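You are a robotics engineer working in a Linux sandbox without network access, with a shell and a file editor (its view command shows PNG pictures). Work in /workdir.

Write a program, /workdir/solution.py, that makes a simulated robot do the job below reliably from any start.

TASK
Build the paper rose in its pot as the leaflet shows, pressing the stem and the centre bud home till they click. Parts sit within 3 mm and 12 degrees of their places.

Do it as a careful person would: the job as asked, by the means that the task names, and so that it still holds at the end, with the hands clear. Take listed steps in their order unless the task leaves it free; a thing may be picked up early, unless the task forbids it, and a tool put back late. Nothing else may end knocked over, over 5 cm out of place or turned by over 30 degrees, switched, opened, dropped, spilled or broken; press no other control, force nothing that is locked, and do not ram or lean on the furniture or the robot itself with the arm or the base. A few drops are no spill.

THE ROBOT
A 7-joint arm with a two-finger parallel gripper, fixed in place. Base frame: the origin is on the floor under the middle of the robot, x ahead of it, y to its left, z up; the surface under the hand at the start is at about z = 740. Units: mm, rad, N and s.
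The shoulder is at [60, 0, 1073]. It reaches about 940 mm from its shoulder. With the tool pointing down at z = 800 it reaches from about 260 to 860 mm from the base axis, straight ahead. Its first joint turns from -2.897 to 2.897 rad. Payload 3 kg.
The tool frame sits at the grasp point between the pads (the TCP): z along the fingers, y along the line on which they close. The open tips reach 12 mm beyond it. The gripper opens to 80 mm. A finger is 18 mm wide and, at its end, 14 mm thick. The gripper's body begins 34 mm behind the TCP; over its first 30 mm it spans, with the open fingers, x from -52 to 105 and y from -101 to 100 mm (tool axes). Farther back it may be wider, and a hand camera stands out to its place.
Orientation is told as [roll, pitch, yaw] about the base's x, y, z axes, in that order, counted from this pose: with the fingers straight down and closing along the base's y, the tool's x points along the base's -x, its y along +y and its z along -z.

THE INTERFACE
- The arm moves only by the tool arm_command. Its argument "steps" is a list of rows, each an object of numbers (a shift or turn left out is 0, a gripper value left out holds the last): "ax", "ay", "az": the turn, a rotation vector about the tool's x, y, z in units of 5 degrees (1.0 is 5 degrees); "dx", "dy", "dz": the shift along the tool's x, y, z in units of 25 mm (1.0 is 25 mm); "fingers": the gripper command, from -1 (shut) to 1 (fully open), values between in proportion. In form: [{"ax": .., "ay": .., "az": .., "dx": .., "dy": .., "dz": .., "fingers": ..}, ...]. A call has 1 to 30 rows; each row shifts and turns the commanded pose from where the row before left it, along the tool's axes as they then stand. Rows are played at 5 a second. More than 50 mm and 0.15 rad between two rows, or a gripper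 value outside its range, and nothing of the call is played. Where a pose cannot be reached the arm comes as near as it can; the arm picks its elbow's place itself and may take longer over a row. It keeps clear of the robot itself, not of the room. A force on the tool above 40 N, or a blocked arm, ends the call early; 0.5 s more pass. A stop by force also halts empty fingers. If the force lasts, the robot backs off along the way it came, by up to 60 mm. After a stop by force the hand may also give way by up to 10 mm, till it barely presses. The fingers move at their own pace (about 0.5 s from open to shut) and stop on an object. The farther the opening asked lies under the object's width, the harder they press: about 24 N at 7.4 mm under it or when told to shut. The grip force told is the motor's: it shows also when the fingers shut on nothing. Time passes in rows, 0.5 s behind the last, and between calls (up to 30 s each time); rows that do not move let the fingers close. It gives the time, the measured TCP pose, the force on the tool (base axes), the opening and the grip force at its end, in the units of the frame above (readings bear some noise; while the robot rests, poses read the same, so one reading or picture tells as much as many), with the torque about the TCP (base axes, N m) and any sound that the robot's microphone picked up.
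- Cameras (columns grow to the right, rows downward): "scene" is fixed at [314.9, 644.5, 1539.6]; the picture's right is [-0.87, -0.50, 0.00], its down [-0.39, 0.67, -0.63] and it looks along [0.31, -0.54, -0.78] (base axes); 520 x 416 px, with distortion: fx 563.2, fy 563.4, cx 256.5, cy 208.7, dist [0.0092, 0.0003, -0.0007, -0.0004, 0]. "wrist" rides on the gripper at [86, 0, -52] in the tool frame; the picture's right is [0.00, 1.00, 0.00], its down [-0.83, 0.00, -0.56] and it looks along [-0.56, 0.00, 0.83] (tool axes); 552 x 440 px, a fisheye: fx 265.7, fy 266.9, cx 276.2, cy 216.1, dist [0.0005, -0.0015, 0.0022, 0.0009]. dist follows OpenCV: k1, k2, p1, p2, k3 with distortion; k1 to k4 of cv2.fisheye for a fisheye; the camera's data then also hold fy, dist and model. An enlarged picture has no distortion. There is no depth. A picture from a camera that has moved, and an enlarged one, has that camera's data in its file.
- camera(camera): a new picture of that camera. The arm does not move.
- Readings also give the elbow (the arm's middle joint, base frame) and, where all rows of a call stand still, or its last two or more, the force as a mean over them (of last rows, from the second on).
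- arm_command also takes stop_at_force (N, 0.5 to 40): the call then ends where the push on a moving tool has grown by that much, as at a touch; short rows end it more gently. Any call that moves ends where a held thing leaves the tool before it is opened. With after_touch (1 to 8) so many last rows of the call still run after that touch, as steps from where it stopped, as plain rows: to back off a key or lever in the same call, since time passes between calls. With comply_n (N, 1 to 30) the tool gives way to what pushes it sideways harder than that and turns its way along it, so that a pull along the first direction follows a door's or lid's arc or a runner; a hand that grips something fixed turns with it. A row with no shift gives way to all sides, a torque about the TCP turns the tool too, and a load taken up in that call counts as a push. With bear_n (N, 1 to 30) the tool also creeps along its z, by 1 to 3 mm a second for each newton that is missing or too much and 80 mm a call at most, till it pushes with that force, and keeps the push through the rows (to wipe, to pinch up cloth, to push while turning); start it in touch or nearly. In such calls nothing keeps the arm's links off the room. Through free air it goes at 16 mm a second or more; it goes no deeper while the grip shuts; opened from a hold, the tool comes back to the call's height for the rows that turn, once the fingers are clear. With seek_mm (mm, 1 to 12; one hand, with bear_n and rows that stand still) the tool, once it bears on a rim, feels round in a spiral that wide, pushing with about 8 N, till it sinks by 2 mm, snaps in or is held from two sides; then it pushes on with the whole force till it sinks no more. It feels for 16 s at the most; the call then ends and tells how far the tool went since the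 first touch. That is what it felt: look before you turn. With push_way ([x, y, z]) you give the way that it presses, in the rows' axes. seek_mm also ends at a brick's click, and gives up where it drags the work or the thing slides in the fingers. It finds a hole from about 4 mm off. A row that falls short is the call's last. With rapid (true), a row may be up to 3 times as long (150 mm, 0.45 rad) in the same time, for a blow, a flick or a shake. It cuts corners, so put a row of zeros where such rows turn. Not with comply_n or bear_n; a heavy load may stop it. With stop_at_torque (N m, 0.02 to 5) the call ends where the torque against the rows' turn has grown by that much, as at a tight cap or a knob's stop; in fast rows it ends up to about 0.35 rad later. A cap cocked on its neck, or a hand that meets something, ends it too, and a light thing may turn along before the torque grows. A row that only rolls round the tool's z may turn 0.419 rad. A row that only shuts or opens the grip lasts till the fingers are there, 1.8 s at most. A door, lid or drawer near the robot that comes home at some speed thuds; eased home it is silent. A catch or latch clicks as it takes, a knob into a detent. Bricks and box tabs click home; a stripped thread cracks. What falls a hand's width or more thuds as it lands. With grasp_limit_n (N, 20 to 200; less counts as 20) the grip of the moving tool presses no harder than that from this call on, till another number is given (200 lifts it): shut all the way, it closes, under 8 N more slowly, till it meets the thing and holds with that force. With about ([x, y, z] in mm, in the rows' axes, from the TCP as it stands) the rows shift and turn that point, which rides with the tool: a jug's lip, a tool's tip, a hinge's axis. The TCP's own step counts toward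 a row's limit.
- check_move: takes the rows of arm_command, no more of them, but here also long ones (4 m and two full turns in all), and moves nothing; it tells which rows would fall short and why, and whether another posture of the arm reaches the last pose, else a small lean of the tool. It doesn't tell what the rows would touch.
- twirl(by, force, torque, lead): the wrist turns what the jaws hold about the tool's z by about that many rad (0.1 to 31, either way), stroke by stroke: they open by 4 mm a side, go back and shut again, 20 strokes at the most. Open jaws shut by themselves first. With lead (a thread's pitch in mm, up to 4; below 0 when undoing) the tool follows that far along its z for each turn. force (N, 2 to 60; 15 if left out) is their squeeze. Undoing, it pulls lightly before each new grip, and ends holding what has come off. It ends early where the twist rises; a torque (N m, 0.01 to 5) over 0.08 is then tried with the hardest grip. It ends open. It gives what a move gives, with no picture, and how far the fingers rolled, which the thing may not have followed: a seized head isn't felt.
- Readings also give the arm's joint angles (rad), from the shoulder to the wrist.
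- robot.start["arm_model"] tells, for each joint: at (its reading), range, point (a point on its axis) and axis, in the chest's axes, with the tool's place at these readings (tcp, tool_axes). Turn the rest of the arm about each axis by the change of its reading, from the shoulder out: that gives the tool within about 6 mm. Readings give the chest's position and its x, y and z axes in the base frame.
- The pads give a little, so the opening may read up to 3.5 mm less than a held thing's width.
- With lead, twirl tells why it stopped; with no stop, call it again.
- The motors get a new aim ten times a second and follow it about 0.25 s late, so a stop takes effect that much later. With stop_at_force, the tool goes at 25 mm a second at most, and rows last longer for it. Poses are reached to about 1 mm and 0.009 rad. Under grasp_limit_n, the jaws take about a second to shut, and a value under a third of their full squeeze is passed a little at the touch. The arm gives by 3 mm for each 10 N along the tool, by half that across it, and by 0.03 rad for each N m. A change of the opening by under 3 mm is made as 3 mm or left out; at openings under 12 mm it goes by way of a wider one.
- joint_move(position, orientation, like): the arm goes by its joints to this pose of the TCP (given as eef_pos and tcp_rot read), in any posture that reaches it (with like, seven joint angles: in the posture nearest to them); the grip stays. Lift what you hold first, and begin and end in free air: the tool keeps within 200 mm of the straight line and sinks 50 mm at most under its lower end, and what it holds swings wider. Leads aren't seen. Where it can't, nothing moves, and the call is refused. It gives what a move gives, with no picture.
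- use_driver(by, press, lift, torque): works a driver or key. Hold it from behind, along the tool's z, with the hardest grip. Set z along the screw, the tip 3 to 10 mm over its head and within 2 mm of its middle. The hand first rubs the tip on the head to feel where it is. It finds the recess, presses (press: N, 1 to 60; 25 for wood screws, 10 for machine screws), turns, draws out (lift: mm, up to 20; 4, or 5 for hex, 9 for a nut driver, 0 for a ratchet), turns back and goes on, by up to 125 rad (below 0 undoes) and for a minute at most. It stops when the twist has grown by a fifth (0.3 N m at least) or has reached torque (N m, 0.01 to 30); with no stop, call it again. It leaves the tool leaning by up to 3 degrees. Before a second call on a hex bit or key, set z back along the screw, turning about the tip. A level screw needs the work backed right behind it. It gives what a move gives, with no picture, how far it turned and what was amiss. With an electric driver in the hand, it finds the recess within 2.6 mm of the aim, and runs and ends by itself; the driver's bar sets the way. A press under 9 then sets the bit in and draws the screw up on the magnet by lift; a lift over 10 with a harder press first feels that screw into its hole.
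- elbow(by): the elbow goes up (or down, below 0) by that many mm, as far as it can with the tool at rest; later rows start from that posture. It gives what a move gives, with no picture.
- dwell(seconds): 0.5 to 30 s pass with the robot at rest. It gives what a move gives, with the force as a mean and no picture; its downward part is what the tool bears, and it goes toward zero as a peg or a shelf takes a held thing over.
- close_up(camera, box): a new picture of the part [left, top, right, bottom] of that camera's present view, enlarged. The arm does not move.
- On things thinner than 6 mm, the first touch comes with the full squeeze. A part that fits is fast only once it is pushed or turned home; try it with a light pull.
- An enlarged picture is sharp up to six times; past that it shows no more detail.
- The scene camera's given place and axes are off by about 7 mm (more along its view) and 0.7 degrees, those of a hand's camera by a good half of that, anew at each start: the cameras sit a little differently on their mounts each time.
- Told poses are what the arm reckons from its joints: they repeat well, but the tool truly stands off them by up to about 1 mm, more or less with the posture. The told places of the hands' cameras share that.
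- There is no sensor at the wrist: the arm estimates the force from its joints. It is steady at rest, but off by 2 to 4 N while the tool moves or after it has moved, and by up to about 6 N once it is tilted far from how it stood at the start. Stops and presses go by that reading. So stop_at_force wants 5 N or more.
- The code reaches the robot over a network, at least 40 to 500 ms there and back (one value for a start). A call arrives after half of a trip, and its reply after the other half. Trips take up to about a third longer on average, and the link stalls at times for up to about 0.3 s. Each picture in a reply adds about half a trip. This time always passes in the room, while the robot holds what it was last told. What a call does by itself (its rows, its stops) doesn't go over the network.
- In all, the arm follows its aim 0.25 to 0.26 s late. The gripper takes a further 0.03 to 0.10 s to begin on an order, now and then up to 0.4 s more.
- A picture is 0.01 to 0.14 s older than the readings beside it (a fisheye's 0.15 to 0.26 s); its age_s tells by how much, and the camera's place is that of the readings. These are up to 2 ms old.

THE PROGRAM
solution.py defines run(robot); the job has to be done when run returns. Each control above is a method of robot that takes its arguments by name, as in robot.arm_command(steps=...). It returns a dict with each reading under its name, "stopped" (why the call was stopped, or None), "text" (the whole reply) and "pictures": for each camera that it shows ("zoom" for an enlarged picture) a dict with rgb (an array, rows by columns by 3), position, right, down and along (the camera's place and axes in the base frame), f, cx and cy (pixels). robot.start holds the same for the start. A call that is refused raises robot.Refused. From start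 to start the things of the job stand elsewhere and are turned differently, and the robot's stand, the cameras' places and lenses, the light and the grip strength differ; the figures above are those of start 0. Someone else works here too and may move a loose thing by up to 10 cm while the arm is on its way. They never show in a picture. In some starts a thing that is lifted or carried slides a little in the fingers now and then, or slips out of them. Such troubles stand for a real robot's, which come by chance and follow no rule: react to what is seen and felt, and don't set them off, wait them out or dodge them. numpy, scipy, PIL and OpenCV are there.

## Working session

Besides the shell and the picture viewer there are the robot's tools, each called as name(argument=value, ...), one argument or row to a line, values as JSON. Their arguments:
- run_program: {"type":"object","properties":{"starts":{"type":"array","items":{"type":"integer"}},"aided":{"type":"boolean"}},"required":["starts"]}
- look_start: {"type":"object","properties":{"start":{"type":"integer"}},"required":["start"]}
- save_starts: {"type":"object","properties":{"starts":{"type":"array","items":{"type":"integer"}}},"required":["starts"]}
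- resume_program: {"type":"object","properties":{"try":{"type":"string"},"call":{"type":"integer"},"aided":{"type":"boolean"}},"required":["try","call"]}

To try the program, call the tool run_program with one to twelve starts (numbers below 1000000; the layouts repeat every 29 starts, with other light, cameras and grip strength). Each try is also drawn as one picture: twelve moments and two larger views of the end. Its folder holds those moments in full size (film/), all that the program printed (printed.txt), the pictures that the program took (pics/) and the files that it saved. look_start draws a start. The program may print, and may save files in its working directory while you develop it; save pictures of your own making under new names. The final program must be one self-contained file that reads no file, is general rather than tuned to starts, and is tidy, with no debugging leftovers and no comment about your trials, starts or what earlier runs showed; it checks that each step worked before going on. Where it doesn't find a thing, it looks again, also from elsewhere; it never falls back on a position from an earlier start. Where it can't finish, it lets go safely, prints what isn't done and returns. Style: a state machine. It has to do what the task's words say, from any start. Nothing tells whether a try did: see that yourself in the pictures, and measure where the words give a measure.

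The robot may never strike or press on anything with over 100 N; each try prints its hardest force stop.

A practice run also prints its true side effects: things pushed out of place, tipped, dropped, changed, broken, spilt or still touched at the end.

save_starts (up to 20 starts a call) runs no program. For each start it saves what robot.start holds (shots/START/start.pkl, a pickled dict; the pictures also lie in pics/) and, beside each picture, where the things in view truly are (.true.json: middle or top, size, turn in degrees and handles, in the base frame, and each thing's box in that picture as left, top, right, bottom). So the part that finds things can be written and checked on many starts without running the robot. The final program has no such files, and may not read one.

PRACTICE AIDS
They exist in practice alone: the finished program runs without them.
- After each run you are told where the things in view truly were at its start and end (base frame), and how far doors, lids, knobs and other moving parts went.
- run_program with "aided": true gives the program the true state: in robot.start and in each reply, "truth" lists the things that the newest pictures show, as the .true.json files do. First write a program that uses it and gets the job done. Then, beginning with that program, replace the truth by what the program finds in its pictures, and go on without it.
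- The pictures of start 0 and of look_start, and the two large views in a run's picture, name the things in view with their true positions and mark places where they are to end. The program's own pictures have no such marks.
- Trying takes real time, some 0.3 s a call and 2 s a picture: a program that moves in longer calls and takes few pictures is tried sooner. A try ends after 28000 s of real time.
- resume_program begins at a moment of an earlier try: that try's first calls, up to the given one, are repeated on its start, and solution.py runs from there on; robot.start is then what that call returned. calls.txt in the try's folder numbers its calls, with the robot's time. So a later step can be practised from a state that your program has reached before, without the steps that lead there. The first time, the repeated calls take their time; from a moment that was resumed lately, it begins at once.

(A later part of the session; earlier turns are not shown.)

```bash
cd /workdir; cat src/m2_shapes.py; cat src/m3_fit.py
```

```text
# ---------------------------------------------------------------- shapes

def sheet(points, closed=False):
    """Corners and triangles of a grid of points, closed into a tube if asked."""
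    rows, columns = points.shape[:2]
    i, j = np.meshgrid(np.arange(rows - 1), np.arange(columns - (not closed)), indexing="ij")
    k = (j + 1) % columns
    quads = np.stack([i * columns + j, i * columns + k, (i + 1) * columns + k, (i + 1) * columns + j], -1)
    quads = quads.reshape(-1, 4)
    return points.reshape(-1, 3), np.r_[quads[:, [0, 1, 2]], quads[:, [0, 2, 3]]]


def joined(meshes):
    starts = np.cumsum([0] + [len(corners) for corners, _ in meshes])
    return (np.concatenate([corners for corners, _ in meshes]),
            np.concatenate([triangles + start for (_, triangles), start in zip(meshes, starts)]))


def lathe(profile, count=20):
    angle = np.arange(count) * 2 * np.pi / count
    r, z = np.array(profile, float).T[..., None]
    return sheet(np.stack([r * np.cos(angle), r * np.sin(angle), z + 0 * angle], -1), closed=True)


def around(mesh, count):
    return [(mesh[0] @ yawed(k * 2 * np.pi / count).T, mesh[1]) for k in range(count)]


def box_mesh(low, high):
    corners = np.array(list(product(*zip(low, high))), float)
    quads = np.array([[0, 1, 3, 2], [4, 6, 7, 5], [0, 4, 5, 1], [2, 3, 7, 6], [0, 2, 6, 4], [1, 5, 7, 3]])
    return corners, np.r_[quads[:, [0, 1, 2]], quads[:, [0, 2, 3]]]


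def leaf(inner, outer, low, high, arch, width, bulge, count):
    along, across = np.linspace(0, 1, count)[:, None], np.array([-1.0, 0.0, 1.0])
    x = inner + (outer - inner) * along + 0 * across
    y = width * np.sin(np.pi * (0.02 + 0.975 * along) ** bulge) * across
    return sheet(np.stack([x, y, low + (high - low) * along + 4 * arch * along * (1 - along) + 0 * across], -1))


def cup(rim, disc, round2, round4, skew, flat, flare, span, belly, waist, foot, top):
    """Five overlapping petals round a disc with a hole."""
    u, v = np.linspace(-1, 1, 9), np.array([0, 0.2, 0.45, 0.75, 1])[:, None]
    z = foot + (top - round2 * u ** 2 - round4 * u ** 4 - foot) * v
    h = (z - foot) / (top - foot)
    r = disc + (rim - disc) * h * (1 + (1 - h) * (belly + waist * (1 - 2 * h)))
    r = r + v ** 0.5 * (skew * u + flat * u ** 2) + v ** 4 * flare * u ** 2
    petal = sheet(np.stack([r * np.cos(u * span), r * np.sin(u * span), z], -1))
    return around(petal, 5) + [lathe([(3.35, 0), (disc, 0), (disc, 2.5), (3.35, 2.5), (3.35, 0)])]


def tube(profile):
    """A turned part with a hole for the stem."""
    return lathe([(3.35, 0)] + profile + [(3.35, profile[-1][1]), (3.35, 0)])


def finger_boxes(opening):
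    """The fingers in the tool frame, each as the box of its tip and that of its wider root."""
    boxes = []
    for side in (-1, 1):
        for half, near, far, back, front in ((9, 0, 14.5, -7, 12), (10.5, 4, 27, -36, -7)):
            left, right = sorted(side * (opening / 2 + y) for y in (near, far))
            boxes.append(((-half, left, back), (half, right, front)))
    return boxes


HAND_BOXES = [((-32, -102, -100), (32, 102, -35)),      # body
              ((-52, -17, -90), (-32, 17, -43)),        # connector
              ((32, -15, -100), (105, 15, -56)),        # camera boom
              ((72, -17, -56), (90, 17, -44)),          # lens
              ((-50, -50, -270), (50, 50, -100))]       # wrist


def surface_points(boxes, spacing):
    points = []
    for low, high in boxes:
        grid = np.stack(np.meshgrid(*[np.linspace(a, b, int(np.ceil((b - a) / spacing)) + 1)
                                      for a, b in zip(low, high)]), -1).reshape(-1, 3)
        points.append(grid[((grid == low) | (grid == high)).any(1)])
    return np.concatenate(points)


class Shape:
    """A mesh with its edges. Only those between the `matched` heights are looked for in pictures."""

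    def __init__(self, meshes, matched=(-np.inf, np.inf)):
        self.corners, self.triangles = joined(meshes)
        faces = {}
        for face, (a, b, c) in enumerate(self.triangles.tolist()):
            for edge in ((a, b), (b, c), (c, a)):
                faces.setdefault(tuple(sorted(edge)), []).append(face)
        self.edges = np.array(list(faces))
        self.sides = np.array([(pair[0], pair[-1]) for pair in faces.values()])
        heights = self.corners[self.edges, 2]
        self.clean = ((heights >= matched[0]) & (heights <= matched[1])).all(1)
        a, b, c = self.corners[self.triangles].transpose(1, 0, 2)
        self.normals = np.cross(b - a, c - a)
        areas = norm(self.normals, axis=1) + 1e-12
        self.normals /= areas[:, None]
        self.creased = (self.normals[self.sides[:, 0]] * self.normals[self.sides[:, 1]]).sum(1) < 0.75
        self.middle = np.array([0, 0, (self.corners[:, 2].min() + self.corners[:, 2].max()) / 2])
        self.radius = norm(self.corners - self.middle, axis=1).max()
        random = np.random.default_rng(0)
        chosen = random.choice(len(areas), 1500, p=areas / areas.sum())
        self.points = (random.dirichlet([1, 1, 1], 1500)[..., None] * self.corners[self.triangles[chosen]]).sum(1)
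        self.points = np.r_[self.corners, self.points]

    def mesh_at(self, frame):
        return carried(frame, self.corners), self.triangles


@dataclass(eq=False)
class Part:
    name: str
    shape: Shape
    colour: str
    size: tuple             # length and breadth of its outline from above
    seat: float             # height of its base over the pot's rim when it is in place
    width: float            # across the place where it is gripped
    grip: tuple             # that place, with the fingers closing along y
    floor: float            # the fingers stay this far over its base
    period: float = 0       # the turn after which it looks the same; 0 if any does
    phase: float = 0        # yaw of a petal or leaf from the board's long side when it is in place


def layer(name, colour, size, seat, width, floor, phase, *petal):
    return Part(name + " petal layer", Shape(cup(*petal)), colour, size, seat, width, (0, 0, 21), floor, FIFTH, phase)


FIFTH = 2 * np.pi / 5
STEM_LENGTH, STEM_TOP = 98, 74
STEM_MESH = lathe([(0.01, 0), (2.3, 0), (3, 1), (3, 72), (3, 97), (2.3, 98), (0.01, 98)], 16)
STEM_TIP = Shape([STEM_MESH], matched=(70, 99))
STEM = Part("stem", Shape([STEM_MESH]), "green", (100, 8), STEM_TOP - STEM_LENGTH, 6, (0, 0, 91), 70)
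SPRIG = Part("leaf sprig", Shape(around(leaf(4.86, 44, 8.2, 24.4, 0.8, 12, 0.83, 9), 2)
                                 + [tube([(6.5, 0), (6.5, 29.8)])]), "green", (88, 25), 0, 13, (0, 0, 25), 10, np.pi)
CALYX = Part("calyx", Shape(around(leaf(9, 21.26, 18.64, 12.95, 0.26, 4, 0.85, 7), 5)
                            + [tube([(6.56, 0), (7, 7.63), (10.46, 16.72), (10.46, 19.7)])]),
             "green", (39, 35), 30, 41, (5.5, 0, 14), 5, FIFTH)
LAYERS = [
    layer("white", "white", (62, 59), 50, 61, 9, 0,
          30.81, 15.04, 4.44, 2.87, 0.29, 0.46, 0.84, 0.71, 1.03, 0.5, -0.59, 22.87),
    layer("cream", "cream", (55, 51), 53, 52, 10, FIFTH / 2,
          26.55, 12.89, 3.59, 4.75, 0.33, 0.42, 0.88, 0.72, 0.99, 0.48, -0.55, 22.76),
    layer("pale pink", "pink", (47, 43), 56, 44, 11, 0,
          22.46, 10.83, 4.79, 2.45, 0.34, 0.07, 1.49, 0.7, 0.98, 0.84, 0.36, 22.98),
    layer("deep pink", "magenta", (40, 36), 59, 35.5, 12.5, FIFTH / 2,
          18.22, 8.73, 3.87, 4.57, 0.21, 0.23, 1.63, 0.73, 0.92, 1.12, 0.59, 22.77),
    layer("red", "red", (31, 27), 62, 27.5, 14, 0,
          13.94, 6.67, 2.83, 5.75, 0.32, 0.14, 1.58, 0.75, 0.74, 1.08, 1.18, 22.88)]
BUD_PROFILE = [(3.35, 9), (3.35, 0), (5.6, 0), (7.5, 4.95), (8.3, 11.1), (7.7, 18.5), (6, 18.6), (8, 21), (7.3, 25.5),
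               (4.5, 30.5), (0.01, 30.5)]
BUD = Part("centre bud", Shape([lathe(BUD_PROFILE)], matched=(0, 18.55)), "red", (31, 18), 65, 17, (0, 0, 24), 17)
PARTS = [STEM, SPRIG, CALYX] + LAYERS + [BUD]

POT = Shape([lathe([(37, -40), (43, -6.4), (45.9, -6.4), (45.9, 0.6), (42.2, 0.6), (42, -1.1), (5.5, -1.1), (3.3, -3.4),
                    (3.3, -20)], 40)])
TABLE_TOP, BOARD_SIZE, BOARD_THICKNESS, POT_HEIGHT = 740, np.array([600, 260]), 9, 50
POT_ON_BOARD, HOLDER_ON_BOARD = np.array([0, 40, POT_HEIGHT]), np.array([-105, 70, 0])
PEGS_ON_BOARD = [(-205, 58, 0), (125, 58, 0), (225, 58, 0), (-215, -50, 0), (-115, -50, 0), (30, -70, 0),
                 (125, -50, 0), (225, -50, 0)]


# ---------------------------------------------------------------- fitting shapes to enlarged pictures

CONTRASTS = np.array([[1 / 3, 1 / 3, 1 / 3], [1.3, -1.3, 0], [-0.65, -0.65, 1.3]], np.float32).T


def depths(view, pixels, triangles):
    """The depth of the first of the triangles (camera frame) at each pixel; huge where there is none."""
    rays = np.c_[(pixels - view.centre) / view.focus, np.ones(len(pixels))]
    duals = np.cross(np.roll(triangles, -1, 1), np.roll(triangles, -2, 1))
    duals /= (duals[:, 0] * triangles[:, 0]).sum(1)[:, None, None] + 1e-9
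    a, b, c = rays @ duals.transpose(1, 2, 0)
    return 1 / np.where((a >= 0) & (b >= 0) & (c >= 0), a + b + c, 0).max(1, initial=1e-9)


class Outline:
    """Points on the edges that a shape shows in a view: their places, pixels, normals and weights."""

    def __init__(self, shape, frame, view, spacing=9):
        seen_from = inv(view.camera) @ frame
        corners = carried(seen_from, shape.corners)
        facing = (shape.normals @ seen_from[:3, :3].T * corners[shape.triangles[:, 0]]).sum(1) > 0
        one, other = shape.sides.T
        chosen = np.flatnonzero(((one == other) | (facing[one] != facing[other]) | shape.creased) & shape.clean)
        ends = view.pixels(corners)[shape.edges[chosen]]
        runs = ends[:, 1] - ends[:, 0]
        marks = np.r_[0, np.cumsum(norm(runs, axis=1))]
        steps = np.linspace(0, len(chosen), int(min(marks[-1] / spacing, 900)) + 2)
        steps = np.interp(steps * marks[-1] / len(chosen), marks, np.arange(len(marks)))[1:-1]
        index = steps.astype(int)
        start, end = corners[shape.edges[chosen[index]]].transpose(1, 0, 2)
        local = start + (end - start) * (steps - index)[:, None]
        pixels, depth = view.pixels(local), local[:, 2]
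        normals = runs[index] @ [[0, -1], [1, 0]] / norm(runs[index], axis=1, keepdims=True)

        far, near = -np.sort([-depths(view, pixels + side * normals, corners[shape.triangles])
                              for side in (1.2, -1.2)], 0)
        keep = (near > depth - 1.2) | ((far > depth + 1.5) & (near > depth - 4))
        keep &= (far > depth + 3) | shape.creased[chosen[index]]
        keep &= ((pixels > 6) & (pixels < view.size - 6)).all(1) & (depth > 10)
        for side in (4, -4):
            keep &= depths(view, pixels + side * normals, view.blockers) > depth
        self.local, self.pixels, self.normals = local[keep], pixels[keep], normals[keep]
        self.weights = np.where(far[keep] > 1e8, 1, 0.36)
        self.scale = view.focus[0] / max(place_of(seen_from, shape.middle)[2], 10)

    def best_shift(self, view, reach):
        """The shift in pixels, up to `reach` mm, that lays the outline best on the picture's edges."""
        n = int(reach * self.scale / 2) + 1
        maps = np.pad(view.edge_maps, ((0, 0), (n, n), (n, n)))
        ways = np.round(bearing(self.normals) * 8 / np.pi).astype(int) % 8
        votes = np.zeros((2 * n + 1, 2 * n + 1))
        for way, (x, y) in zip(ways, np.round(self.pixels / 2).astype(int)):
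            votes += maps[way, y:y + 2 * n + 1, x:x + 2 * n + 1]
        shifts = np.stack(np.meshgrid(*[np.arange(-n, n + 1)] * 2), -1).reshape(-1, 2)
        return 2.0 * shifts[np.argmax(votes.ravel() * (1 - 0.15 * (shifts ** 2).sum(1) / n ** 2))]

    def nearest_edges(self, view, spread):
        """How far along its normal each point finds an edge (pixels), and how sure that is (0 to 1)."""
        offsets = np.arange(-2.5 * spread - 1, 2.5 * spread + 1.1, 0.5)
        lines = self.pixels[:, None] + self.normals[:, None] * offsets[:, None]
        along = self.normals[:, None] @ [[0, 1], [-1, 0]]
        profile = sum(sampled(view.smooth, lines + k * along) for k in (-3, -1.5, 0, 1.5, 3)) / 5
        slope = 2 * ndimage.gaussian_filter1d(profile, 2, axis=1, order=1)
        steep = norm(slope @ CONTRASTS, axis=2)
        contrast = norm(slope / (ndimage.gaussian_filter1d(profile, 4, axis=1) + 12) @ CONTRASTS, axis=2)
        peak = (steep[:, 1:-1] >= steep[:, :-2]) & (steep[:, 1:-1] > steep[:, 2:])
        sure = peak * (contrast / (contrast + 0.04))[:, 1:-1] ** 2
        i, k = np.arange(len(sure)), (sure * np.exp(-0.5 * (offsets[1:-1] / spread) ** 2)).argmax(1)
        a, b, c = steep[i, k], steep[i, k + 1], steep[i, k + 2]
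        return offsets[k + 1] + np.clip(0.25 * (a - c) / np.minimum(a - 2 * b + c, -1e-9), -0.5, 0.5), sure[i, k]


class Fit:
    """The pose of a shape that best explains the edges in some views.

    `doubt` tells how far the first guess may be off: three shifts of the point at height `pivot` on
    the shape's axis, then three turns, in the axes in which the cameras' poses are given. With
    `mount_doubt` the camera's place on the hand is corrected too. `quality` is the share of the
    outline that lies on edges, in the worst view.
    """

    def __init__(self, shape, guess, views, doubt, pivot=None, reach=4.0, mount_doubt=(1e-6,) * 6,
                 spreads=(None, 8, 6, 4, 3, 2, 2)):
        self.shape, self.guess, self.views = shape, guess, views
        self.pivot = place_of(guess, shape.middle if pivot is None else pivot * UP)
        self.doubt = np.r_[doubt, mount_doubt, np.full(3 * len(views), 0.25 if len(views) > 1 else 1e-6)]
        self.change = np.zeros(len(self.doubt))
        self.quality = 0.0
        for spread in spreads:
            if not self.improve(spread, reach):
                self.quality = 0.0
                break

    @property
    def frame(self):
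        rotation = turn(self.change[3:6])
        return pose(rotation, self.pivot + self.change[:3] - rotation @ self.pivot) @ self.guess

    @property
    def correction(self):
        return pose(turn(self.change[9:12]), self.change[6:9])

    def improve(self, spread, reach):
        """One round of finding edges and moving the shape to them; False if too little of it shows."""
        rows, errors, weights, shares = [], [], [], []
        for number, view in enumerate(self.views):
            own = slice(12 + 3 * number, 15 + 3 * number)
            view = view.moved_to(shifted(view.camera @ self.correction, self.change[own]))
            outline = Outline(self.shape, self.frame, view)
            if len(outline.weights) < 12:
                return False
            if spread:
                offsets, sure = outline.nearest_edges(view, spread)
            else:
                offsets, sure = outline.normals @ outline.best_shift(view, reach), 1
            local, normals = outline.local, outline.normals
            slopes = np.c_[normals, -(normals * local[:, :2]).sum(1) / local[:, 2]]
            outer = slopes @ view.camera[:3, :3].T
            levers = carried(view.camera, local) - self.pivot - self.change[:3]
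            row = np.zeros((len(local), len(self.doubt)))
            row[:, :12] = np.c_[outer, np.cross(levers, outer), -slopes, -np.cross(local, slopes)]
            row[:, own] = -outer
            rows.append(row)
            errors.append(offsets * local[:, 2] / view.focus[0])
            weights.append(outline.weights * sure)
            on_edge = np.minimum(sure / 0.3, 1) * np.exp(-0.5 * (errors[-1] / 0.35) ** 2)
            shares.append(np.average(on_edge, weights=outline.weights))
        self.quality = min(shares)
        rows, errors, weights = np.concatenate(rows), np.concatenate(errors), np.concatenate(weights) / 0.4 ** 2
        step = np.zeros(len(self.doubt))
        for _ in range(6):
            trust = weights / (1 + ((errors - rows @ step) / (0.07 * (spread or 100))) ** 2)
            normal = rows.T @ (rows * trust[:, None]) + np.diag(self.doubt ** -2)
            step = np.linalg.solve(normal, rows.T @ (trust * errors) - self.change / self.doubt ** 2)
        self.change = self.change + step
        return True


def silhouette(part, view, tint, target):
    """The patch of the part's colour that an enlarged view shows at the target, or None."""
    red, blue, light = colours(cv2.GaussianBlur(view.rgb, (0, 0), 1.2 if part is SPRIG else 2), tint)
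    mask = colour_mask(part.colour, red, blue)
    local = view.local(target)
    near = np.zeros(mask.shape, np.uint8)
    scale = view.focus[0] / local[2]
    cv2.circle(near, tuple(view.pixels(local).astype(int).tolist()), int(part.shape.radius * scale), 1, -1)
    near = near.astype(bool)
    if part.colour in ("white", "cream", "pink") and (mask & near).any():
        mask &= light > np.percentile(light[mask & near], 75) - 0.55
    if part is SPRIG:
        labels, count = ndimage.label(ndimage.distance_transform_edt(~mask) < 2.5 * scale)
    else:
        labels, count = ndimage.label(ndimage.binary_opening(mask, iterations=3))
    areas = np.bincount(labels[near & mask], minlength=count + 1)[1:]
    if not count or areas.max() < 100 * scale ** 2:
        return None
    return ndimage.binary_fill_holes(mask & (labels == areas.argmax() + 1))


def all_rotations(period, count=300):
    """Rotations spread evenly over all that look different; the first ones stand upright."""
    index = np.arange(count)
    leans = np.arccos(1 - 2 * index / (count - 1))[:, None] * yawed(2.39996 * index)[..., 0]
    return (turn(leans)[:, None] @ yawed(np.arange(0, max(period, 0.1) - 1e-6, rad(9)))).reshape(-1, 3, 3)


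def matched_frames(part, views, masks, target):
    """Poses of the part in all rotations, each laid on the silhouettes, and its misfit in mm."""
    rotations, ways = all_rotations(part.period), yawed(np.arange(24) * np.pi / 12)[:, :2, 0]
    frames = pose(rotations, target - rotations @ part.shape.middle)
    corners = part.shape.corners[norm(part.shape.corners[:, :2], axis=1) > 3.4].astype(np.float32)
    rims = [cv2.convexHull(cv2.findNonZero(mask.astype(np.uint8)))[:, 0] for mask in masks]
    for _ in range(3):
        rows, errors, shown = [], [], []
        for view, rim in zip(views, rims):
            pixels = view.pixels(carried((inv(view.camera) @ frames).astype(np.float32), corners))
            outmost = rim[(rim @ ways.T).argmax(0)]
            scale = view.focus[0] / view.local(target)[2]
            slopes = np.c_[ways, -(ways * (outmost - view.centre) / view.focus).sum(1)]
            rows.append(slopes @ view.camera[:3, :3].T)
            errors.append(((outmost * ways).sum(1) - (ways @ flipped(pixels)).max(2)) / scale)
            shown.append((pixels, scale))
        errors = np.concatenate(errors, 1)
        frames = shifted(frames, errors @ np.linalg.pinv(np.concatenate(rows)).T)
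    misfit = abs(errors).mean(1)
    for mask, (pixels, scale) in zip(masks, shown):
        outside = sampled(ndimage.distance_transform_edt(~mask).astype(np.float32), pixels) / scale
        misfit += 3 * outside.mean(1) / len(masks)
    return frames, misfit


def difference(part, a, b):
    """The angle between poses of a part, up to its symmetry."""
    lean, yaw = lean_and_yaw(flipped(a[..., :3, :3]) @ b[..., :3, :3])
    return np.hypot(norm(lean, axis=-1), wrapped(yaw, part.period) if part.period else 0)


def roughness(part, frame, views, height):
    """How strong the edges are that the views show at that height of the part's axis."""
    spots = carried(frame, np.array(list(product((-2.5, 0, 2.5), repeat=3))) + height * UP)[None]
    return np.mean([sampled(view.edge_maps.max(0), view.pixels(view.local(spots)) / 2).mean() for view in views])


def pose_on_table(part, views, tint, target, levels):
    """The fit of a loose part to two views, or None. It is likely to rest between those two levels."""
    masks = [silhouette(part, view, tint, target) for view in views]
    if any(mask is None for mask in masks):
        return None
    frames, misfit = matched_frames(part, views, masks, target)

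    def floating(frames):
        lowest = (frames[..., 2, :3] @ part.shape.corners.T).min(-1) + frames[..., 2, 3]
        return np.clip(np.maximum(levels[0] - lowest, lowest - levels[1]) - 1.5, 0, 5)

    misfit += 0.1 * floating(frames)
    fits = []
    for _ in range(7):
        frame = frames[misfit.argmin()]
        misfit[difference(part, frame, frames) < rad(20)] = np.inf
        fits.append(Fit(part.shape, frame, views, [3, 3, 3, 0.2, 0.2, 0.2], spreads=(12, 8, 6, 4, 3, 2, 2)))

    def merit(fit):
        frills = roughness(part, fit.frame, views, 24) - roughness(part, fit.frame, views, 9) if part is BUD else 0
        return fit.quality - 0.02 * floating(fit.frame) + frills

    return max(fits, key=merit)
```

```bash
cd /workdir; cat src/m4_site.py; cat src/m5_plan.py
```

```text
# ---------------------------------------------------------------- the work site

CELL = 2.0
MAP_LOW, MAP_HIGH = np.array([-560, -520]), np.array([560, 440])
MAP_X, MAP_Y = np.meshgrid(*[np.arange(a, b + 1, CELL) for a, b in zip(MAP_LOW, MAP_HIGH)])
ON_BOARD = (abs(MAP_X) <= BOARD_SIZE[0] / 2) & (abs(MAP_Y) <= BOARD_SIZE[1] / 2)


def greenness(rgb):
    light = np.log(rgb.astype(np.float32) + 4)
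    return np.clip(light[..., 1] - np.maximum(light[..., 0], light[..., 2]), -0.06, 0.1)


def find_rectangle(green, cell, angles):
    """The board in a top view of greenness: contrast of its outline, middle (cells), angle."""
    best = (-np.inf, None, None)
    middle = (np.array(green.shape[::-1]) - 1) / 2

    def total(image, grown):
        size = tuple(int(n) | 1 for n in np.round((BOARD_SIZE + 2 * grown) / cell))
        return cv2.boxFilter(image, -1, size, normalize=False, borderType=cv2.BORDER_CONSTANT)

    for angle in angles:
        warp = cv2.getRotationMatrix2D(tuple(middle), np.degrees(angle), 1)
        image = cv2.warpAffine(green, warp, green.shape[::-1])
        contrast = (total(image, 16) - 2 * total(image, 0) + total(image, -16)) * cell ** 2
        _, peak, _, spot = cv2.minMaxLoc(contrast / (32 * BOARD_SIZE.sum()))
        if peak > best[0]:
            best = (peak, cv2.invertAffineTransform(warp) @ [*spot, 1], angle)
    return best


def board_from_afar(views, height):
    """A first pose of the board from pictures of the whole table, or None."""
    x, y = np.meshgrid(np.arange(-200, 1400, 4.0), np.arange(-1200, 1200, 4.0))
    points = np.stack([x, y, np.full_like(x, height)], -1)
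    green, count = np.zeros(x.shape, np.float32), np.zeros(x.shape, np.float32)
    for view in views:
        pixels, seen = view_of(view, points)
        green += seen * greenness(sampled(view.rgb, pixels))
        count += seen
    contrast, spot, angle = find_rectangle(green / np.maximum(count, 1), 4, rad(np.arange(0, 180, 2.5)))
    if contrast < 0.05:
        return None
    place = points[0, 0] + np.r_[4 * spot, 0]
    facing_away = (yawed(angle)[:, 1] @ place) > 0
    return pose(yawed(angle + np.pi * (not facing_away)), place)


def view_of(view, points):
    """The pixels of points, and which of them lie in the picture and clear of the hand."""
    local = view.local(points)
    pixels = view.pixels(local)
    free = np.zeros(view.size[::-1], np.uint8)
    free[3:-3, 3:-3] = 255
    for triangle in view.blockers:
        corners = view.pixels(triangle).round().astype(np.int32)
        cv2.fillConvexPoly(free, corners, 0)
        cv2.polylines(free, [corners], True, 0, 25)
    seen = (sampled(free, pixels) == 255) & (local[..., 2] > 0.52 * norm(local, axis=-1))
    if len(view.blockers):
        seen &= local[..., 1] < 0.65 * local[..., 2]
    return pixels, seen


def colours(rgb, tint):
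    """Redness and blueness against the board's own colour, and brightness, all as logarithms."""
    rgb = rgb.astype(np.float32) + 4
    light = np.log(rgb)
    return light[..., 0] - light[..., 1] - tint[0], light[..., 2] - light[..., 1] - tint[1], np.log(rgb.mean(-1))


def colour_mask(colour, red, blue):
    if colour == "green":
        return (red < -0.17) & (blue < -0.48)
    if colour == "white":
        return (red > -0.04) & (red < 0.2) & (blue < -0.06) & (blue > -0.28)
    if colour == "cream":
        return (red > 0) & (red < 0.5) & (blue < -0.28)
    return (red > (0.25 if colour == "pink" else 0.55)) & (blue > -0.25)


@dataclass
class Blob:
    """A patch of one colour in a top view that may be a part."""
    colour: str
    place: np.ndarray
    size: np.ndarray
    heading: float
    hue: tuple
    doubt: float
    steepness: float

    def mismatch(self, part):
        red, blue = self.hue
        if self.colour != (part.colour if part.colour in ("green", "white", "cream") else "pink"):
            return 100.0
        hue = {"pink": max(red - 0.65, 0) / 0.1, "magenta": max(0.27 * red + 0.08 - blue, 0.8 - red, 0) / 0.1,
               "red": max(blue - 0.25 * red, 0.8 - red, 0) / 0.1}.get(part.colour, 0)
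        sizes = [part.size] + [(20, 18)] * (part is BUD)
        size = min(norm(np.log(self.size / size) / [0.14, 0.2]) for size in sizes)
        return min(np.hypot(size, hue) + self.doubt, 100.0)


class TopView:
    """A wide picture, redrawn over the map at the height of the board's top."""

    def __init__(self, view, board):
        self.view = view
        self.points = carried(board, np.stack([MAP_X, MAP_Y, 0 * MAP_X], -1))
        pixels, self.seen = view_of(view, self.points)
        self.rgb = sampled(view.rgb, pixels)
        rays = view.camera[:3, 3] - self.points
        self.steepness = self.seen * rays[..., 2] / norm(rays, axis=-1)

    def tint(self):
        red, blue, _ = colours(self.rgb[self.seen & ON_BOARD], (0, 0))
        return np.median(red), np.median(blue)

    def read_colours(self, tint):
        """Marks what is bare mat or bare board."""
        self.red, self.blue, light = colours(self.rgb, tint)
        grain = 3 * np.exp(-light)
        mat = np.hypot(self.red + 0.26, self.blue + 0.2) < 0.11 + grain
        level = np.clip(40 * (light - 0.5 * mat), 0, 255).astype(np.uint8)
        self.bright = level - cv2.medianBlur(level, 61).astype(float) > 40 * 0.3
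        grey = np.hypot(self.red, self.blue) < 0.13 + grain
        board = grey & ON_BOARD & ~(self.bright & (self.blue < -0.05))
        edge = ndimage.binary_dilation(ON_BOARD, iterations=3) & ~ndimage.binary_erosion(ON_BOARD, iterations=3)
        mixed = edge & (self.red < 0.1) & (abs(self.blue - 0.77 * self.red) < 0.11)
        self.bare = mat | board | mixed

    def blobs(self):
        for colour in ("green", "white", "cream", "pink"):
            mask = colour_mask(colour, self.red, self.blue) & (self.steepness > 0.55)
            if colour == "white":
                mask = ndimage.binary_closing(mask & ~self.bare, iterations=2)
            if colour != "green":
                mask = ndimage.binary_opening(mask, iterations=2)
            labels, _ = ndimage.label(ndimage.binary_dilation(mask, iterations=1 + (colour == "green")))
            for index, box in enumerate(ndimage.find_objects(labels), 1):
                box = tuple(slice(max(side.start - 5, 0), side.stop + 5) for side in box)
                grown = labels[box] == index
                own = grown & mask[box]
                if not 25 < own.sum() < 2000:
                    continue
                ring = ndimage.binary_dilation(grown, iterations=4) & ~ndimage.binary_dilation(grown, iterations=1)
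                doubt = 6 * (~self.bare[box][ring]).mean() + 6 * (~self.seen[box][ring]).mean()
                cells = np.c_[MAP_X[box][own], MAP_Y[box][own]]
                axes = np.linalg.eigh(np.cov(cells.T))[1][:, ::-1]
                steepness = self.steepness[box][own].mean()
                place = self.points[box][own].mean(0)
                ray = self.view.camera[:3, 3] - place
                place = place + ray / ray[2] * (12 - BOARD_THICKNESS * (not ON_BOARD[box][own].any()))
                yield Blob(colour, place, np.ptp(cells @ axes, axis=0) + 1, bearing(axes[:, 0]),
                           (np.median(self.red[box][own]), np.median(self.blue[box][own])), doubt, steepness)


def leaflet_edge(covered):
    """The ends of the leaflet's foot: the longest straight front of what stands behind the board, or None."""
    behind = ndimage.binary_opening(covered & (MAP_Y > BOARD_SIZE[1] / 2 + 4), np.ones((15, 3)))
    x, y = MAP_X[0], np.where(behind.any(0), MAP_Y[behind.argmax(0), 0], np.nan)
    best = []
    for i in range(0, len(x) - 100, 5):
        slope = (y[i + 100] - y[i]) / (x[i + 100] - x[i])
        on_line = abs(y[i] + slope * (x - x[i]) - y) < 4
        runs, _ = ndimage.label(ndimage.binary_closing(on_line, iterations=12) | on_line)
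        chosen = np.flatnonzero(on_line & (runs == runs[i]))
        best = max(best, chosen, key=len)
    if len(best) * CELL < 280:
        return None
    ends = x[best[[0, -1]]]
    return np.c_[ends, np.polyval(np.polyfit(x[best], y[best], 1), ends)]


class Site:
    """The board's pose and a map of heights over it, for keeping the hand clear of things."""

    def __init__(self, board):
        self.set_board(board)
        self.leaflet = np.array([[-280.0, 150], [280, 150]])
        self.clutter = np.zeros_like(MAP_X)
        self.covered = np.zeros_like(ON_BOARD)
        self.tint = np.zeros(2)
        self.loose, self.placed = {}, {}

    def set_board(self, board):
        self.board = board
        self.pot = pose(board[:3, :3], place_of(board, POT_ON_BOARD))

    def trace_board(self, views):
        """Improves the board's pose from wide pictures taken over it."""
        tops = [TopView(view, self.board) for view in views]
        weights = [top.steepness ** 8 for top in tops]
        green = sum(greenness(top.rgb) * weight for top, weight in zip(tops, weights)) / (sum(weights) + 1e-9)
        contrast, spot, angle = find_rectangle(green.astype(np.float32), CELL, rad(np.arange(-5, 5.1, 0.5)))
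        if contrast < 0.05:
            raise Setback("the board is not where it seemed to be")
        self.set_board(self.board @ pose(yawed(angle), np.r_[MAP_LOW + CELL * spot, 0]))

    def survey(self, views):
        """Maps the leaflet and other clutter from wide pictures; returns the blobs that may be parts."""
        tops = [TopView(view, self.board) for view in views]
        self.tint = np.array(max(tops, key=lambda top: top.steepness[ON_BOARD].sum()).tint())
        for top in tops:
            top.read_colours(self.tint)
        steep = np.array([top.steepness > 0.55 for top in tops])
        self.covered = steep.any(0) & ~(steep & [top.bare for top in tops]).any(0)
        edge = leaflet_edge(self.covered)
        if edge is not None:
            self.leaflet = edge
        blobs = []
        found = [blob for top in tops for blob in top.blobs() if not self.is_rose(blob, top.view)]
        for blob in sorted(found, key=lambda blob: blob.doubt - 8 * blob.steepness):
            if all(norm((blob.place - other.place)[:2]) > 22 or blob.colour != other.colour for other in blobs):
                blobs.append(blob)
        return blobs

    def is_rose(self, blob, view):
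        """Whether the line of sight to the blob passes through the pot or what stands in it."""
        ray = view.camera[:3, 3] - blob.place
        top = 90 if self.placed else 0
        heights = self.pot[2, 3] + np.linspace(-POT_HEIGHT + 10, top, 12) - blob.place[2]
        offsets = norm((blob.place + np.outer(heights / ray[2], ray) - self.pot[:3, 3])[:, :2], axis=1)
        return (offsets < np.where(heights < POT_HEIGHT, 44, 5 + 26 * (len(self.placed) > 3))).any()

    def map_clutter(self):
        """Gives heights to all that the survey saw, but for the parts and fixtures that have their own."""
        covered = self.covered & (self.distances(self.pot[:3, 3]) > 62 + 25 * bool(self.placed))
        covered &= ~ndimage.binary_dilation(np.isfinite(self.leaflet_heights()), iterations=3)
        for part, frame in self.loose.items():
            covered &= self.distances(place_of(frame, part.shape.middle)) > min(part.size[0], 88) / 2 + 7
        covered = ndimage.binary_opening(covered, np.ones((2, 2)))
        depth = ndimage.distance_transform_edt(covered) * CELL
        self.clutter = np.where(covered, np.clip(1.5 * depth + 4, 11, 85), 0)

    def on_board(self, point):
        return place_of(inv(self.board), point)

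    def distances(self, point):
        x, y, _ = self.on_board(point)
        return np.hypot(MAP_X - x, MAP_Y - y)

    def leaflet_heights(self):
        start, end = self.leaflet
        x, y = (end - start) / norm(end - start)
        along = (MAP_X - start[0]) * x + (MAP_Y - start[1]) * y
        behind = (MAP_Y - start[1]) * x - (MAP_X - start[0]) * y
        inside = (along > -8) & (along < norm(end - start) + 8) & (behind > -4) & (behind < 210)
        return np.where(inside, np.minimum(3.2 * (behind + 4), 265), -np.inf)

    def heights(self, without=()):
        """Heights over the board's top of all that stands there, but for some parts."""
        heights = np.where(ON_BOARD, 0.0, -BOARD_THICKNESS) + self.clutter
        heights = np.maximum(heights, self.leaflet_heights())
        heights[self.distances(place_of(self.board, HOLDER_ON_BOARD)) < 13] = 21
        for peg in PEGS_ON_BOARD:
            heights[self.distances(place_of(self.board, peg)) < 3.5] = 8
        for radius, top in ((50, 12), (47, POT_HEIGHT)):
            heights[self.distances(self.pot[:3, 3]) < radius] = top
        for part, frame in {**self.loose, **self.placed}.items():
            if part not in without:
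                points = carried(inv(self.board) @ frame, part.shape.points)
                np.maximum.at(heights, self.cells(points), points[:, 2])
        return heights.astype(np.float32)

    def levels(self, point, radius):
        """The lowest and the highest bare surface within that radius of the point."""
        on_board = ON_BOARD[self.distances(point) < radius]
        return self.board[2, 3] - BOARD_THICKNESS * np.array([not on_board.all(), not on_board.any()])

    def rested(self, part, frame):
        """The pose of a part, raised if it seems to sink a little into the table or the board."""
        points = carried(inv(self.board) @ frame, part.shape.corners)
        on_board = (abs(points[:, :2]) < BOARD_SIZE / 2 - 3).all(1)
        sunk = -(points[:, 2] + BOARD_THICKNESS * ~on_board).min()
        return shifted(frame, sunk * UP) if 0 < sunk < 3 else frame

    def stem(self):
        return self.placed[STEM] if self.placed else self.loose[STEM]

    def mouth(self):
        """Where the next part begins to go on: the stem's tip, or the hole in the pot."""
        if self.placed:
            return place_of(self.placed[STEM], STEM_LENGTH * UP)
        return self.pot[:3, 3] - 3 * UP

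    def home(self, part):
        return pose(self.pot[:3, :3] @ yawed(part.phase), np.r_[self.mouth()[:2], self.pot[2, 3] + part.seat])

    def rose(self, without=()):
        """The mesh of the pot and of what is in place on it."""
        return joined([POT.mesh_at(self.pot)] + [part.shape.mesh_at(frame) for part, frame in self.placed.items()
                                                 if part not in without])

    def rose_points(self):
        return np.concatenate([carried(self.pot, POT.corners)]
                              + [carried(frame, part.shape.points[:900]) for part, frame in self.placed.items()])

    @staticmethod
    def cells(points):
        index = np.clip((points[..., :2] - MAP_LOW) / CELL + 0.5, 0, (MAP_HIGH - MAP_LOW) / CELL).astype(np.intp)
        return index[..., 1], index[..., 0]


class Room:
    """Free space at one moment, at a tight and at a wide berth."""

    def __init__(self, site, without=()):
        self.site = site
        self.bare = site.heights(without)
< truncated lines 314-336 >
...ons(leans, yaws):
    """Tool rotations for every lean (level turn vector) and yaw."""
    return (turn(leans)[:, None] @ yawed(np.asarray(yaws)) @ HAND_DOWN).reshape(-1, 3, 3)


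def outward_leans(point, degrees):
    """Leans that point the fingers away from the robot, or towards it if below 0."""
    return np.outer(rad(degrees), yawed(bearing(point)) @ [0, -1, 0])


class Pilot:
    """Takes the hand from place to place and to viewpoints without touching anything."""

    def __init__(self, arm, eye, site):
        self.arm, self.eye, self.site = arm, eye, site
        self.load = np.zeros((0, 3))

    def points(self):
        return np.r_[hand_points(self.arm.width), self.load]

    def route(self, start, goal, room, points):
        """Waypoints of a clear way: straight, or else up, across and down. None if there is none."""
        level, ends = self.site.board[2, 3], np.stack([start, goal])
        least = min(room.gap(ends, points, room.tight).min(), 3) - 1
        top = ends[:, 2, 3].max()
        ways = [[start, goal]]
        for height, inward in ((top, 0), (top + 35, 0), (level + 190, 0), (level + 240, 0), (level + 240, 80),
                               (level + 330, 140)):
            over = shifted(ends, np.outer(np.maximum(height - ends[:, 2, 3], 0), UP))
            near = shifted(over, -inward * yawed(bearing(over[:, :3, 3]))[..., 0])
            ways.append([start, over[0], near[0], near[1], over[1], goal])
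        for way in ways:
            legs = [between(a, b, 10) for a, b in zip(way, way[1:])]
            across = np.concatenate(legs[1:-1] or legs)
            path = np.concatenate(legs)
            if (room.gap(across, points, room.wide).min() > 10 and room.gap(path, points, room.tight).min() > least
                    and np.isfinite(self.arm.strain(path[::3])).all()):
                return way[1:]
        return None

    def path(self, waypoints, step=36.0):
        """The rows' poses through the waypoints, with a pause at each corner."""
        legs = [np.r_[between(a, b, step), b[None]] for a, b in zip([self.arm.aim] + waypoints, waypoints)
                if not np.allclose(a, b, atol=1e-3)]
        return np.concatenate(legs or [self.arm.aim[None]])

    def travel(self, goal, room=None, then=()):
        """Goes to the goal if it, and the poses that are to follow, can be reached; tells whether it did."""
        way = self.route(self.arm.aim, goal, room or Room(self.site), self.points())
        if way is None or not self.arm.can_follow(self.path(way + list(then))):
            return False
        self.arm.follow(self.path(way, 30 if len(self.load) else 42))
        return True

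    def viewpoints(self, target, rotations, rows, distances, columns):
        """Tool poses that put the target at those angles of the picture: one group for each choice of
        rotation, row and distance, and in it one pose for each column."""
        mount = self.eye.mount
        row, distance, column = np.meshgrid(rad(rows), distances, rad(columns), indexing="ij")
        rays = np.stack([np.sin(column), np.cos(column) * np.sin(row), np.cos(column) * np.cos(row)], -1)
        in_tool = carried(mount, (rays * distance[..., None]).reshape(-1, 3))
        tools = pose(rotations[:, None], target - in_tool @ flipped(rotations))
        return tools.reshape(-1, len(columns), 4, 4)

    def look(self, target, radius, groups, steep=rad(70), above=None):
        """Takes pictures of the target from the best group of viewpoints; wide ones if there is no radius."""
        room, flat = Room(self.site), groups.reshape(-1, 4, 4)
        rays = (flat @ self.eye.mount)[:, :3, 3] - target
        elevation = np.arcsin(rays[:, 2] / norm(rays, axis=1))
        cost = (40 * abs(elevation - steep) + 10 * tool_tilt(flat) + 0.08 * norm(rays, axis=1)
                + 5 * abs(tool_coordinates(flat)[:, 6] - tool_coordinates(self.arm.aim)[6]))
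        cost += np.where(room.gap(flat, self.points(), room.wide) > 8, 0, np.inf)
        if above is not None:
            cost += 60 * self.hidden(room, target, rays, radius, above)
        clear = np.isfinite(cost)
        cost[clear] += self.arm.strain(flat[clear])
        cost = cost.reshape(len(groups), -1).mean(1)
        for index in np.argsort(cost)[:6]:
            views = []
            for tool in sorted(groups[index], key=lambda frame: norm(frame[:3, 3] - self.arm.aim[:3, 3])):
                if np.isinf(cost[index]) or not self.travel(tool, room):
                    break
                views.append(self.eye.zoom(target, radius) if radius else self.eye.wide())
            else:
                return views
        raise Setback("no viewpoint is in reach")

    def hidden(self, room, target, rays, radius, above):
        """The share of a disc round the target that things taller than `above` hide along each ray."""
        disc = target + np.r_[[[0, 0, 0]], yawed(np.arange(6) * np.pi / 3)[..., 0] * radius * 0.5]
        points = disc[:, None] + rays[:, None, None] * np.linspace(0.02, 0.9, 50)[:, None]
        local = carried(inv(self.site.board), points)
        tops = room.tight[self.site.cells(local)]
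        return ((tops > local[..., 2]) & (tops > above - self.site.board[2, 3])).any(2).mean(1)

    def overview(self, x, y):
        """A wide picture from high over that place of the board."""
        target = place_of(self.site.board, (x, y, 0))
        yaw = bearing(self.site.board[:3, 1])
        rotations = tool_rotations(outward_leans(target, [-15, -8, 0, 10, 20]), [yaw])
        return self.look(target, None, self.viewpoints(target, rotations, [-15], [350], [0]), rad(90))[0]

    def look_twice(self, target, radius, turned=0.0):
        """Two enlarged pictures of a thing on the table from either side of it."""
        yaws = bearing(target) + turned + rad([0, 45, -45, 90, -90, 135, 180])
        rotations = tool_rotations(outward_leans(target, [0, 15, 30]), yaws)
        groups = self.viewpoints(target, rotations, [-20, -8], [160, 200, 250], [-22, 22])
        return self.look(target, radius, groups, above=target[2] + 25)


# ---------------------------------------------------------------- grips

GAPE, APPROACH = 8, 40
FINGER_CORNERS = [(x * side, 0, z) for x, z in ((9, 12), (10.5, -7), (10.5, -30)) for side in (-1, 1)]


@dataclass
class Grip:
    tool: np.ndarray        # the tool's pose in the part's frame
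    width: float
    cost: float


def box_gaps(tools, points, boxes):
    """For each tool pose, the least distance of the points from boxes that ride on the tool."""
    low, high = np.array(boxes, np.float32).transpose(1, 0, 2)[:, :, None]
    gaps = []
    for frame in inv(tools):
        local = carried(frame, points).astype(np.float32)
        gaps.append((np.maximum(np.maximum(low - local, local - high), 0) ** 2).sum(-1).min())
    return np.sqrt(gaps)


def ranked(cost):
    """The indices of the finite costs, the lowest first."""
    return np.argsort(cost)[:np.isfinite(cost).sum()]


def all_grips(part, frame, spot, endwise):
    """Poses of the tool in the part's frame for all ways to grip it at a spot, how poor each is, and a
    number that the grips from one direction share. An endwise grip closes along the part's axis."""
    if part is CALYX:
        turns = np.arange(5) * FIFTH
    elif part in LAYERS:
        turns = rad(np.arange(0, 180, 12))
    else:
        turns = rad(np.arange(0, 1 if endwise else 180, 15)) + (bearing(frame[2]) if tilt_of(frame) > 0.2 else 0)
    grid = np.meshgrid(turns, rad(np.arange(-180, 180, 10)), [0, np.pi], np.arange(-6, 7, 2.0),
                       np.arange(1, 10.1, 1.0), indexing="ij")
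    turned, pitch, flip, aside, ahead = (values.ravel() for values in grid)
    rotations = turn([rad(90) * endwise, 0, 0]) @ turn(np.outer(pitch, [0, 1, 0])) @ HAND_DOWN @ yawed(flip)
    grips = pose(yawed(turned)) @ pose(rotations, spot) @ pose(place=-np.c_[aside, 0 * aside, ahead])
    cost = 15 / (9 - abs(aside)) + 15 / (12 - ahead) + 15 * endwise
    cost += 2 * (tool_tilt(grips) / rad(30)) ** 2 + 2 * (tool_tilt(frame @ grips) / rad(25)) ** 2
    if part in LAYERS:
        cost += 30 * abs(wrapped(turned, FIFTH / 2))
    return grips, cost, np.arange(len(grips)) // grid[0][0, 0, 0].size


class Planner:
    """Chooses how to grip a part, how to hold it over the stem, and where to put it down."""

    def __init__(self, arm, eye, site):
        self.arm, self.eye, self.site = arm, eye, site

    def picks(self, part, frame, spot, width, threading=False, endwise=False):
        """The grips at a spot that are clear and in reach where the part lies, the best first."""
        grips, cost, direction = all_grips(part, frame, spot, endwise)
        keep = tool_tilt(frame @ grips) < rad(56)
        if threading:
            keep &= (carried(grips, FINGER_CORNERS)[..., 2].min(1) > part.floor - 0.01) & (tool_tilt(grips) < rad(101))
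        grips, cost, direction = grips[keep], cost[keep], direction[keep]
        if threading and not part.period:
            sight = place_of(grips, self.eye.mount[:3, 3]) - spot
            cost += 100 * np.maximum(sight[:, 2] / norm(sight, axis=1) - 0.7, 0)

        room, fingers = Room(self.site, (part, STEM)), finger_boxes(width + GAPE)
        tips = surface_points(fingers[::2] + finger_boxes(width)[::2], 5)
        gaps = room.gap(frame @ grips, tips[tips[:, 2] > 5], room.tight)
        cost += np.where(gaps > 0.6, 4 / np.maximum(gaps, 0.6), np.inf)
        own = part.shape.points[:700]
        chosen, tries = [], np.zeros(direction.max(initial=0) + 1, int)
        for index in ranked(cost):
            if tries[direction[index]] < 12 and len(chosen) < 200:
                clear = box_gaps(grips[index][None], own, HAND_BOXES + fingers)[0] > 0.5
                tries[direction[index]] += 12 if clear else 1
                chosen += [index] * int(clear)
        grips, cost = grips[chosen], cost[chosen]

        tools = frame @ grips
        for back in (0, 10, 20, APPROACH):
            ways = tools @ pose(place=-back * UP)
            cost[room.gap(ways, BODY_POINTS, room.tight) < 4] = np.inf
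            cost[room.gap(ways, surface_points(fingers, 3.7), room.tight) < 0.3] = np.inf
            if part is not STEM:
                stem = carried(self.site.stem(), np.outer(np.arange(STEM_LENGTH + 1), UP))
                cost[box_gaps(ways, stem, HAND_BOXES + fingers) < 7] = np.inf
        cost += 0.3 * np.maximum(20 - room.gap(tools, BODY_POINTS, room.wide), 0)
        cost += np.maximum(self.arm.strain(tools), self.arm.strain(shifted(tools, 45 * UP)))
        return [Grip(grips[index], width, cost[index]) for index in ranked(cost)]

    def mountings(self, part, grips):
        """For each grip, the tool's poses with the part at the mouth in each of its turns, and their costs.
        The sprig may go on turned wrongly, as that lets it be taken again from a better side."""
        yaws = rad(np.arange(0, 360, 18))
        wrong = abs(wrapped(yaws, part.period or yaws[1])) > 0.01
        if part is not SPRIG:
            yaws, wrong = yaws[~wrong], wrong[~wrong]
        tools = pose(self.site.pot[:3, :3] @ yawed(yaws + part.phase), self.site.mouth()) @ grips[:, None]
        flat, room = tools.reshape(-1, 4, 4), Room(self.site, (STEM,))
        low = shifted(flat, -(22 if part is STEM else 8) * UP)
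        cost = np.where(room.gap(low, BODY_POINTS, room.tight) > 5, 0, np.inf)
        cost += 0.2 * np.maximum(25 - room.gap(low, BODY_POINTS, room.wide), 0)
        clear = np.isfinite(cost)
        cost[clear] += np.max([self.arm.strain(shifted(flat[clear], rise * UP)) for rise in (-10, 60)], 0)
        cost += 1.5 * abs(tool_coordinates(flat)[:, 6] - bearing(flat[:, :3, 3]))
        return tools, cost.reshape(tools.shape[:2]) + 30 * wrong

    def grips(self, part, frame):
        """Grips with which the part can go straight on to the stem, the best first; else any that lift it."""
        grips = self.picks(part, frame, part.grip, part.width, threading=True)[:40]
        if grips:
            cost = [grip.cost for grip in grips] + self.mountings(part, np.array([g.tool for g in grips]))[1].min(1)
            grips = [grips[index] for index in ranked(cost)]
        if not grips:
            spots = [part.grip] + [z * UP for z in {STEM: (30, 50, 70), BUD: (7, 15)}.get(part, ())]
            grips = [grip for spot in spots for grip in self.picks(part, frame, spot, part.width)]
            if part is BUD:
                grips += self.picks(part, frame, part.shape.middle, 32, endwise=True)
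            grips.sort(key=lambda grip: grip.cost)
        return grips

    def depth(self, part, tool):
        """How far the tool can sink from that pose at the mouth before the hand comes near the rose."""
        depths = np.arange(0, self.site.mouth()[2] - self.site.home(part)[2, 3] - (3.4 if part is BUD else 1.5), 0.5)
        tools, room = shifted(tool, -np.outer(depths, UP)), Room(self.site, (STEM,))
        boxes = HAND_BOXES + finger_boxes(part.width - 2) + finger_boxes(part.width + 6)
        clear = (box_gaps(tools, self.site.rose_points(), boxes) > 1.2) & (room.gap(tools, BODY_POINTS, room.tight) > 4)
        return depths[max(np.argmin(np.r_[clear, False]) - 1, 0)]

    def put_downs(self, part, hold):
        """Tool poses that set the held part on a free spot of the board, the best first: upright if it can be,
        else lying across the line from the robot, which suits a slanted grip."""
        room = Room(self.site)
        free = ndimage.distance_transform_edt(room.bare == 0)[::8, ::8] * CELL
        spots = carried(self.site.board, np.stack([MAP_X, MAP_Y, 0 * MAP_X], -1)[::8, ::8])
        merit = np.minimum(free, 45) + 0.1 * np.minimum(self.site.distances(self.site.pot[:3, 3])[::8, ::8], 200)
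        merit -= 0.1 * abs(norm(spots[..., :2], axis=-1) - 600)
        spots = spots.reshape(-1, 3)[np.argsort(-merit, axis=None)[:18:3]]
        pitches = turn(np.outer(rad(np.arange(-60, 61, 5)), [0, 1, 0]))
        rotations = (yawed(rad(np.arange(0, 360, 30)))[:, None] @ pitches @ HAND_DOWN).reshape(-1, 3, 3)
        frames = pose(rotations) @ hold
        feet = place_of(frames, part.shape.middle)
        feet[:, 2] = carried(frames, part.shape.corners)[..., 2].min(1)
        tools = pose(rotations, spots[:, None] - feet).reshape(-1, 4, 4)
        frames = tools @ hold
        cost = 5 * tool_tilt(tools) + 80 * tilt_of(frames)
        if part is STEM or part is BUD:
            radial = abs((frames[:, :3, 2] * yawed(bearing(frames[:, :3, 3]))[..., 0]).sum(1))
            lying = 5 * tool_tilt(tools) + 80 * abs(tilt_of(frames) - np.pi / 2) + 15 + 10 * radial
            cost = lying if part is STEM else np.minimum(cost, lying)
        clear = room.gap(tools, BODY_POINTS, room.tight) > 6
        clear &= room.gap(tools, surface_points(finger_boxes(self.arm.width + GAPE), 5), room.tight) > -0.5
        return tools[clear][ranked(cost[clear] + self.arm.strain(tools[clear]))]
```

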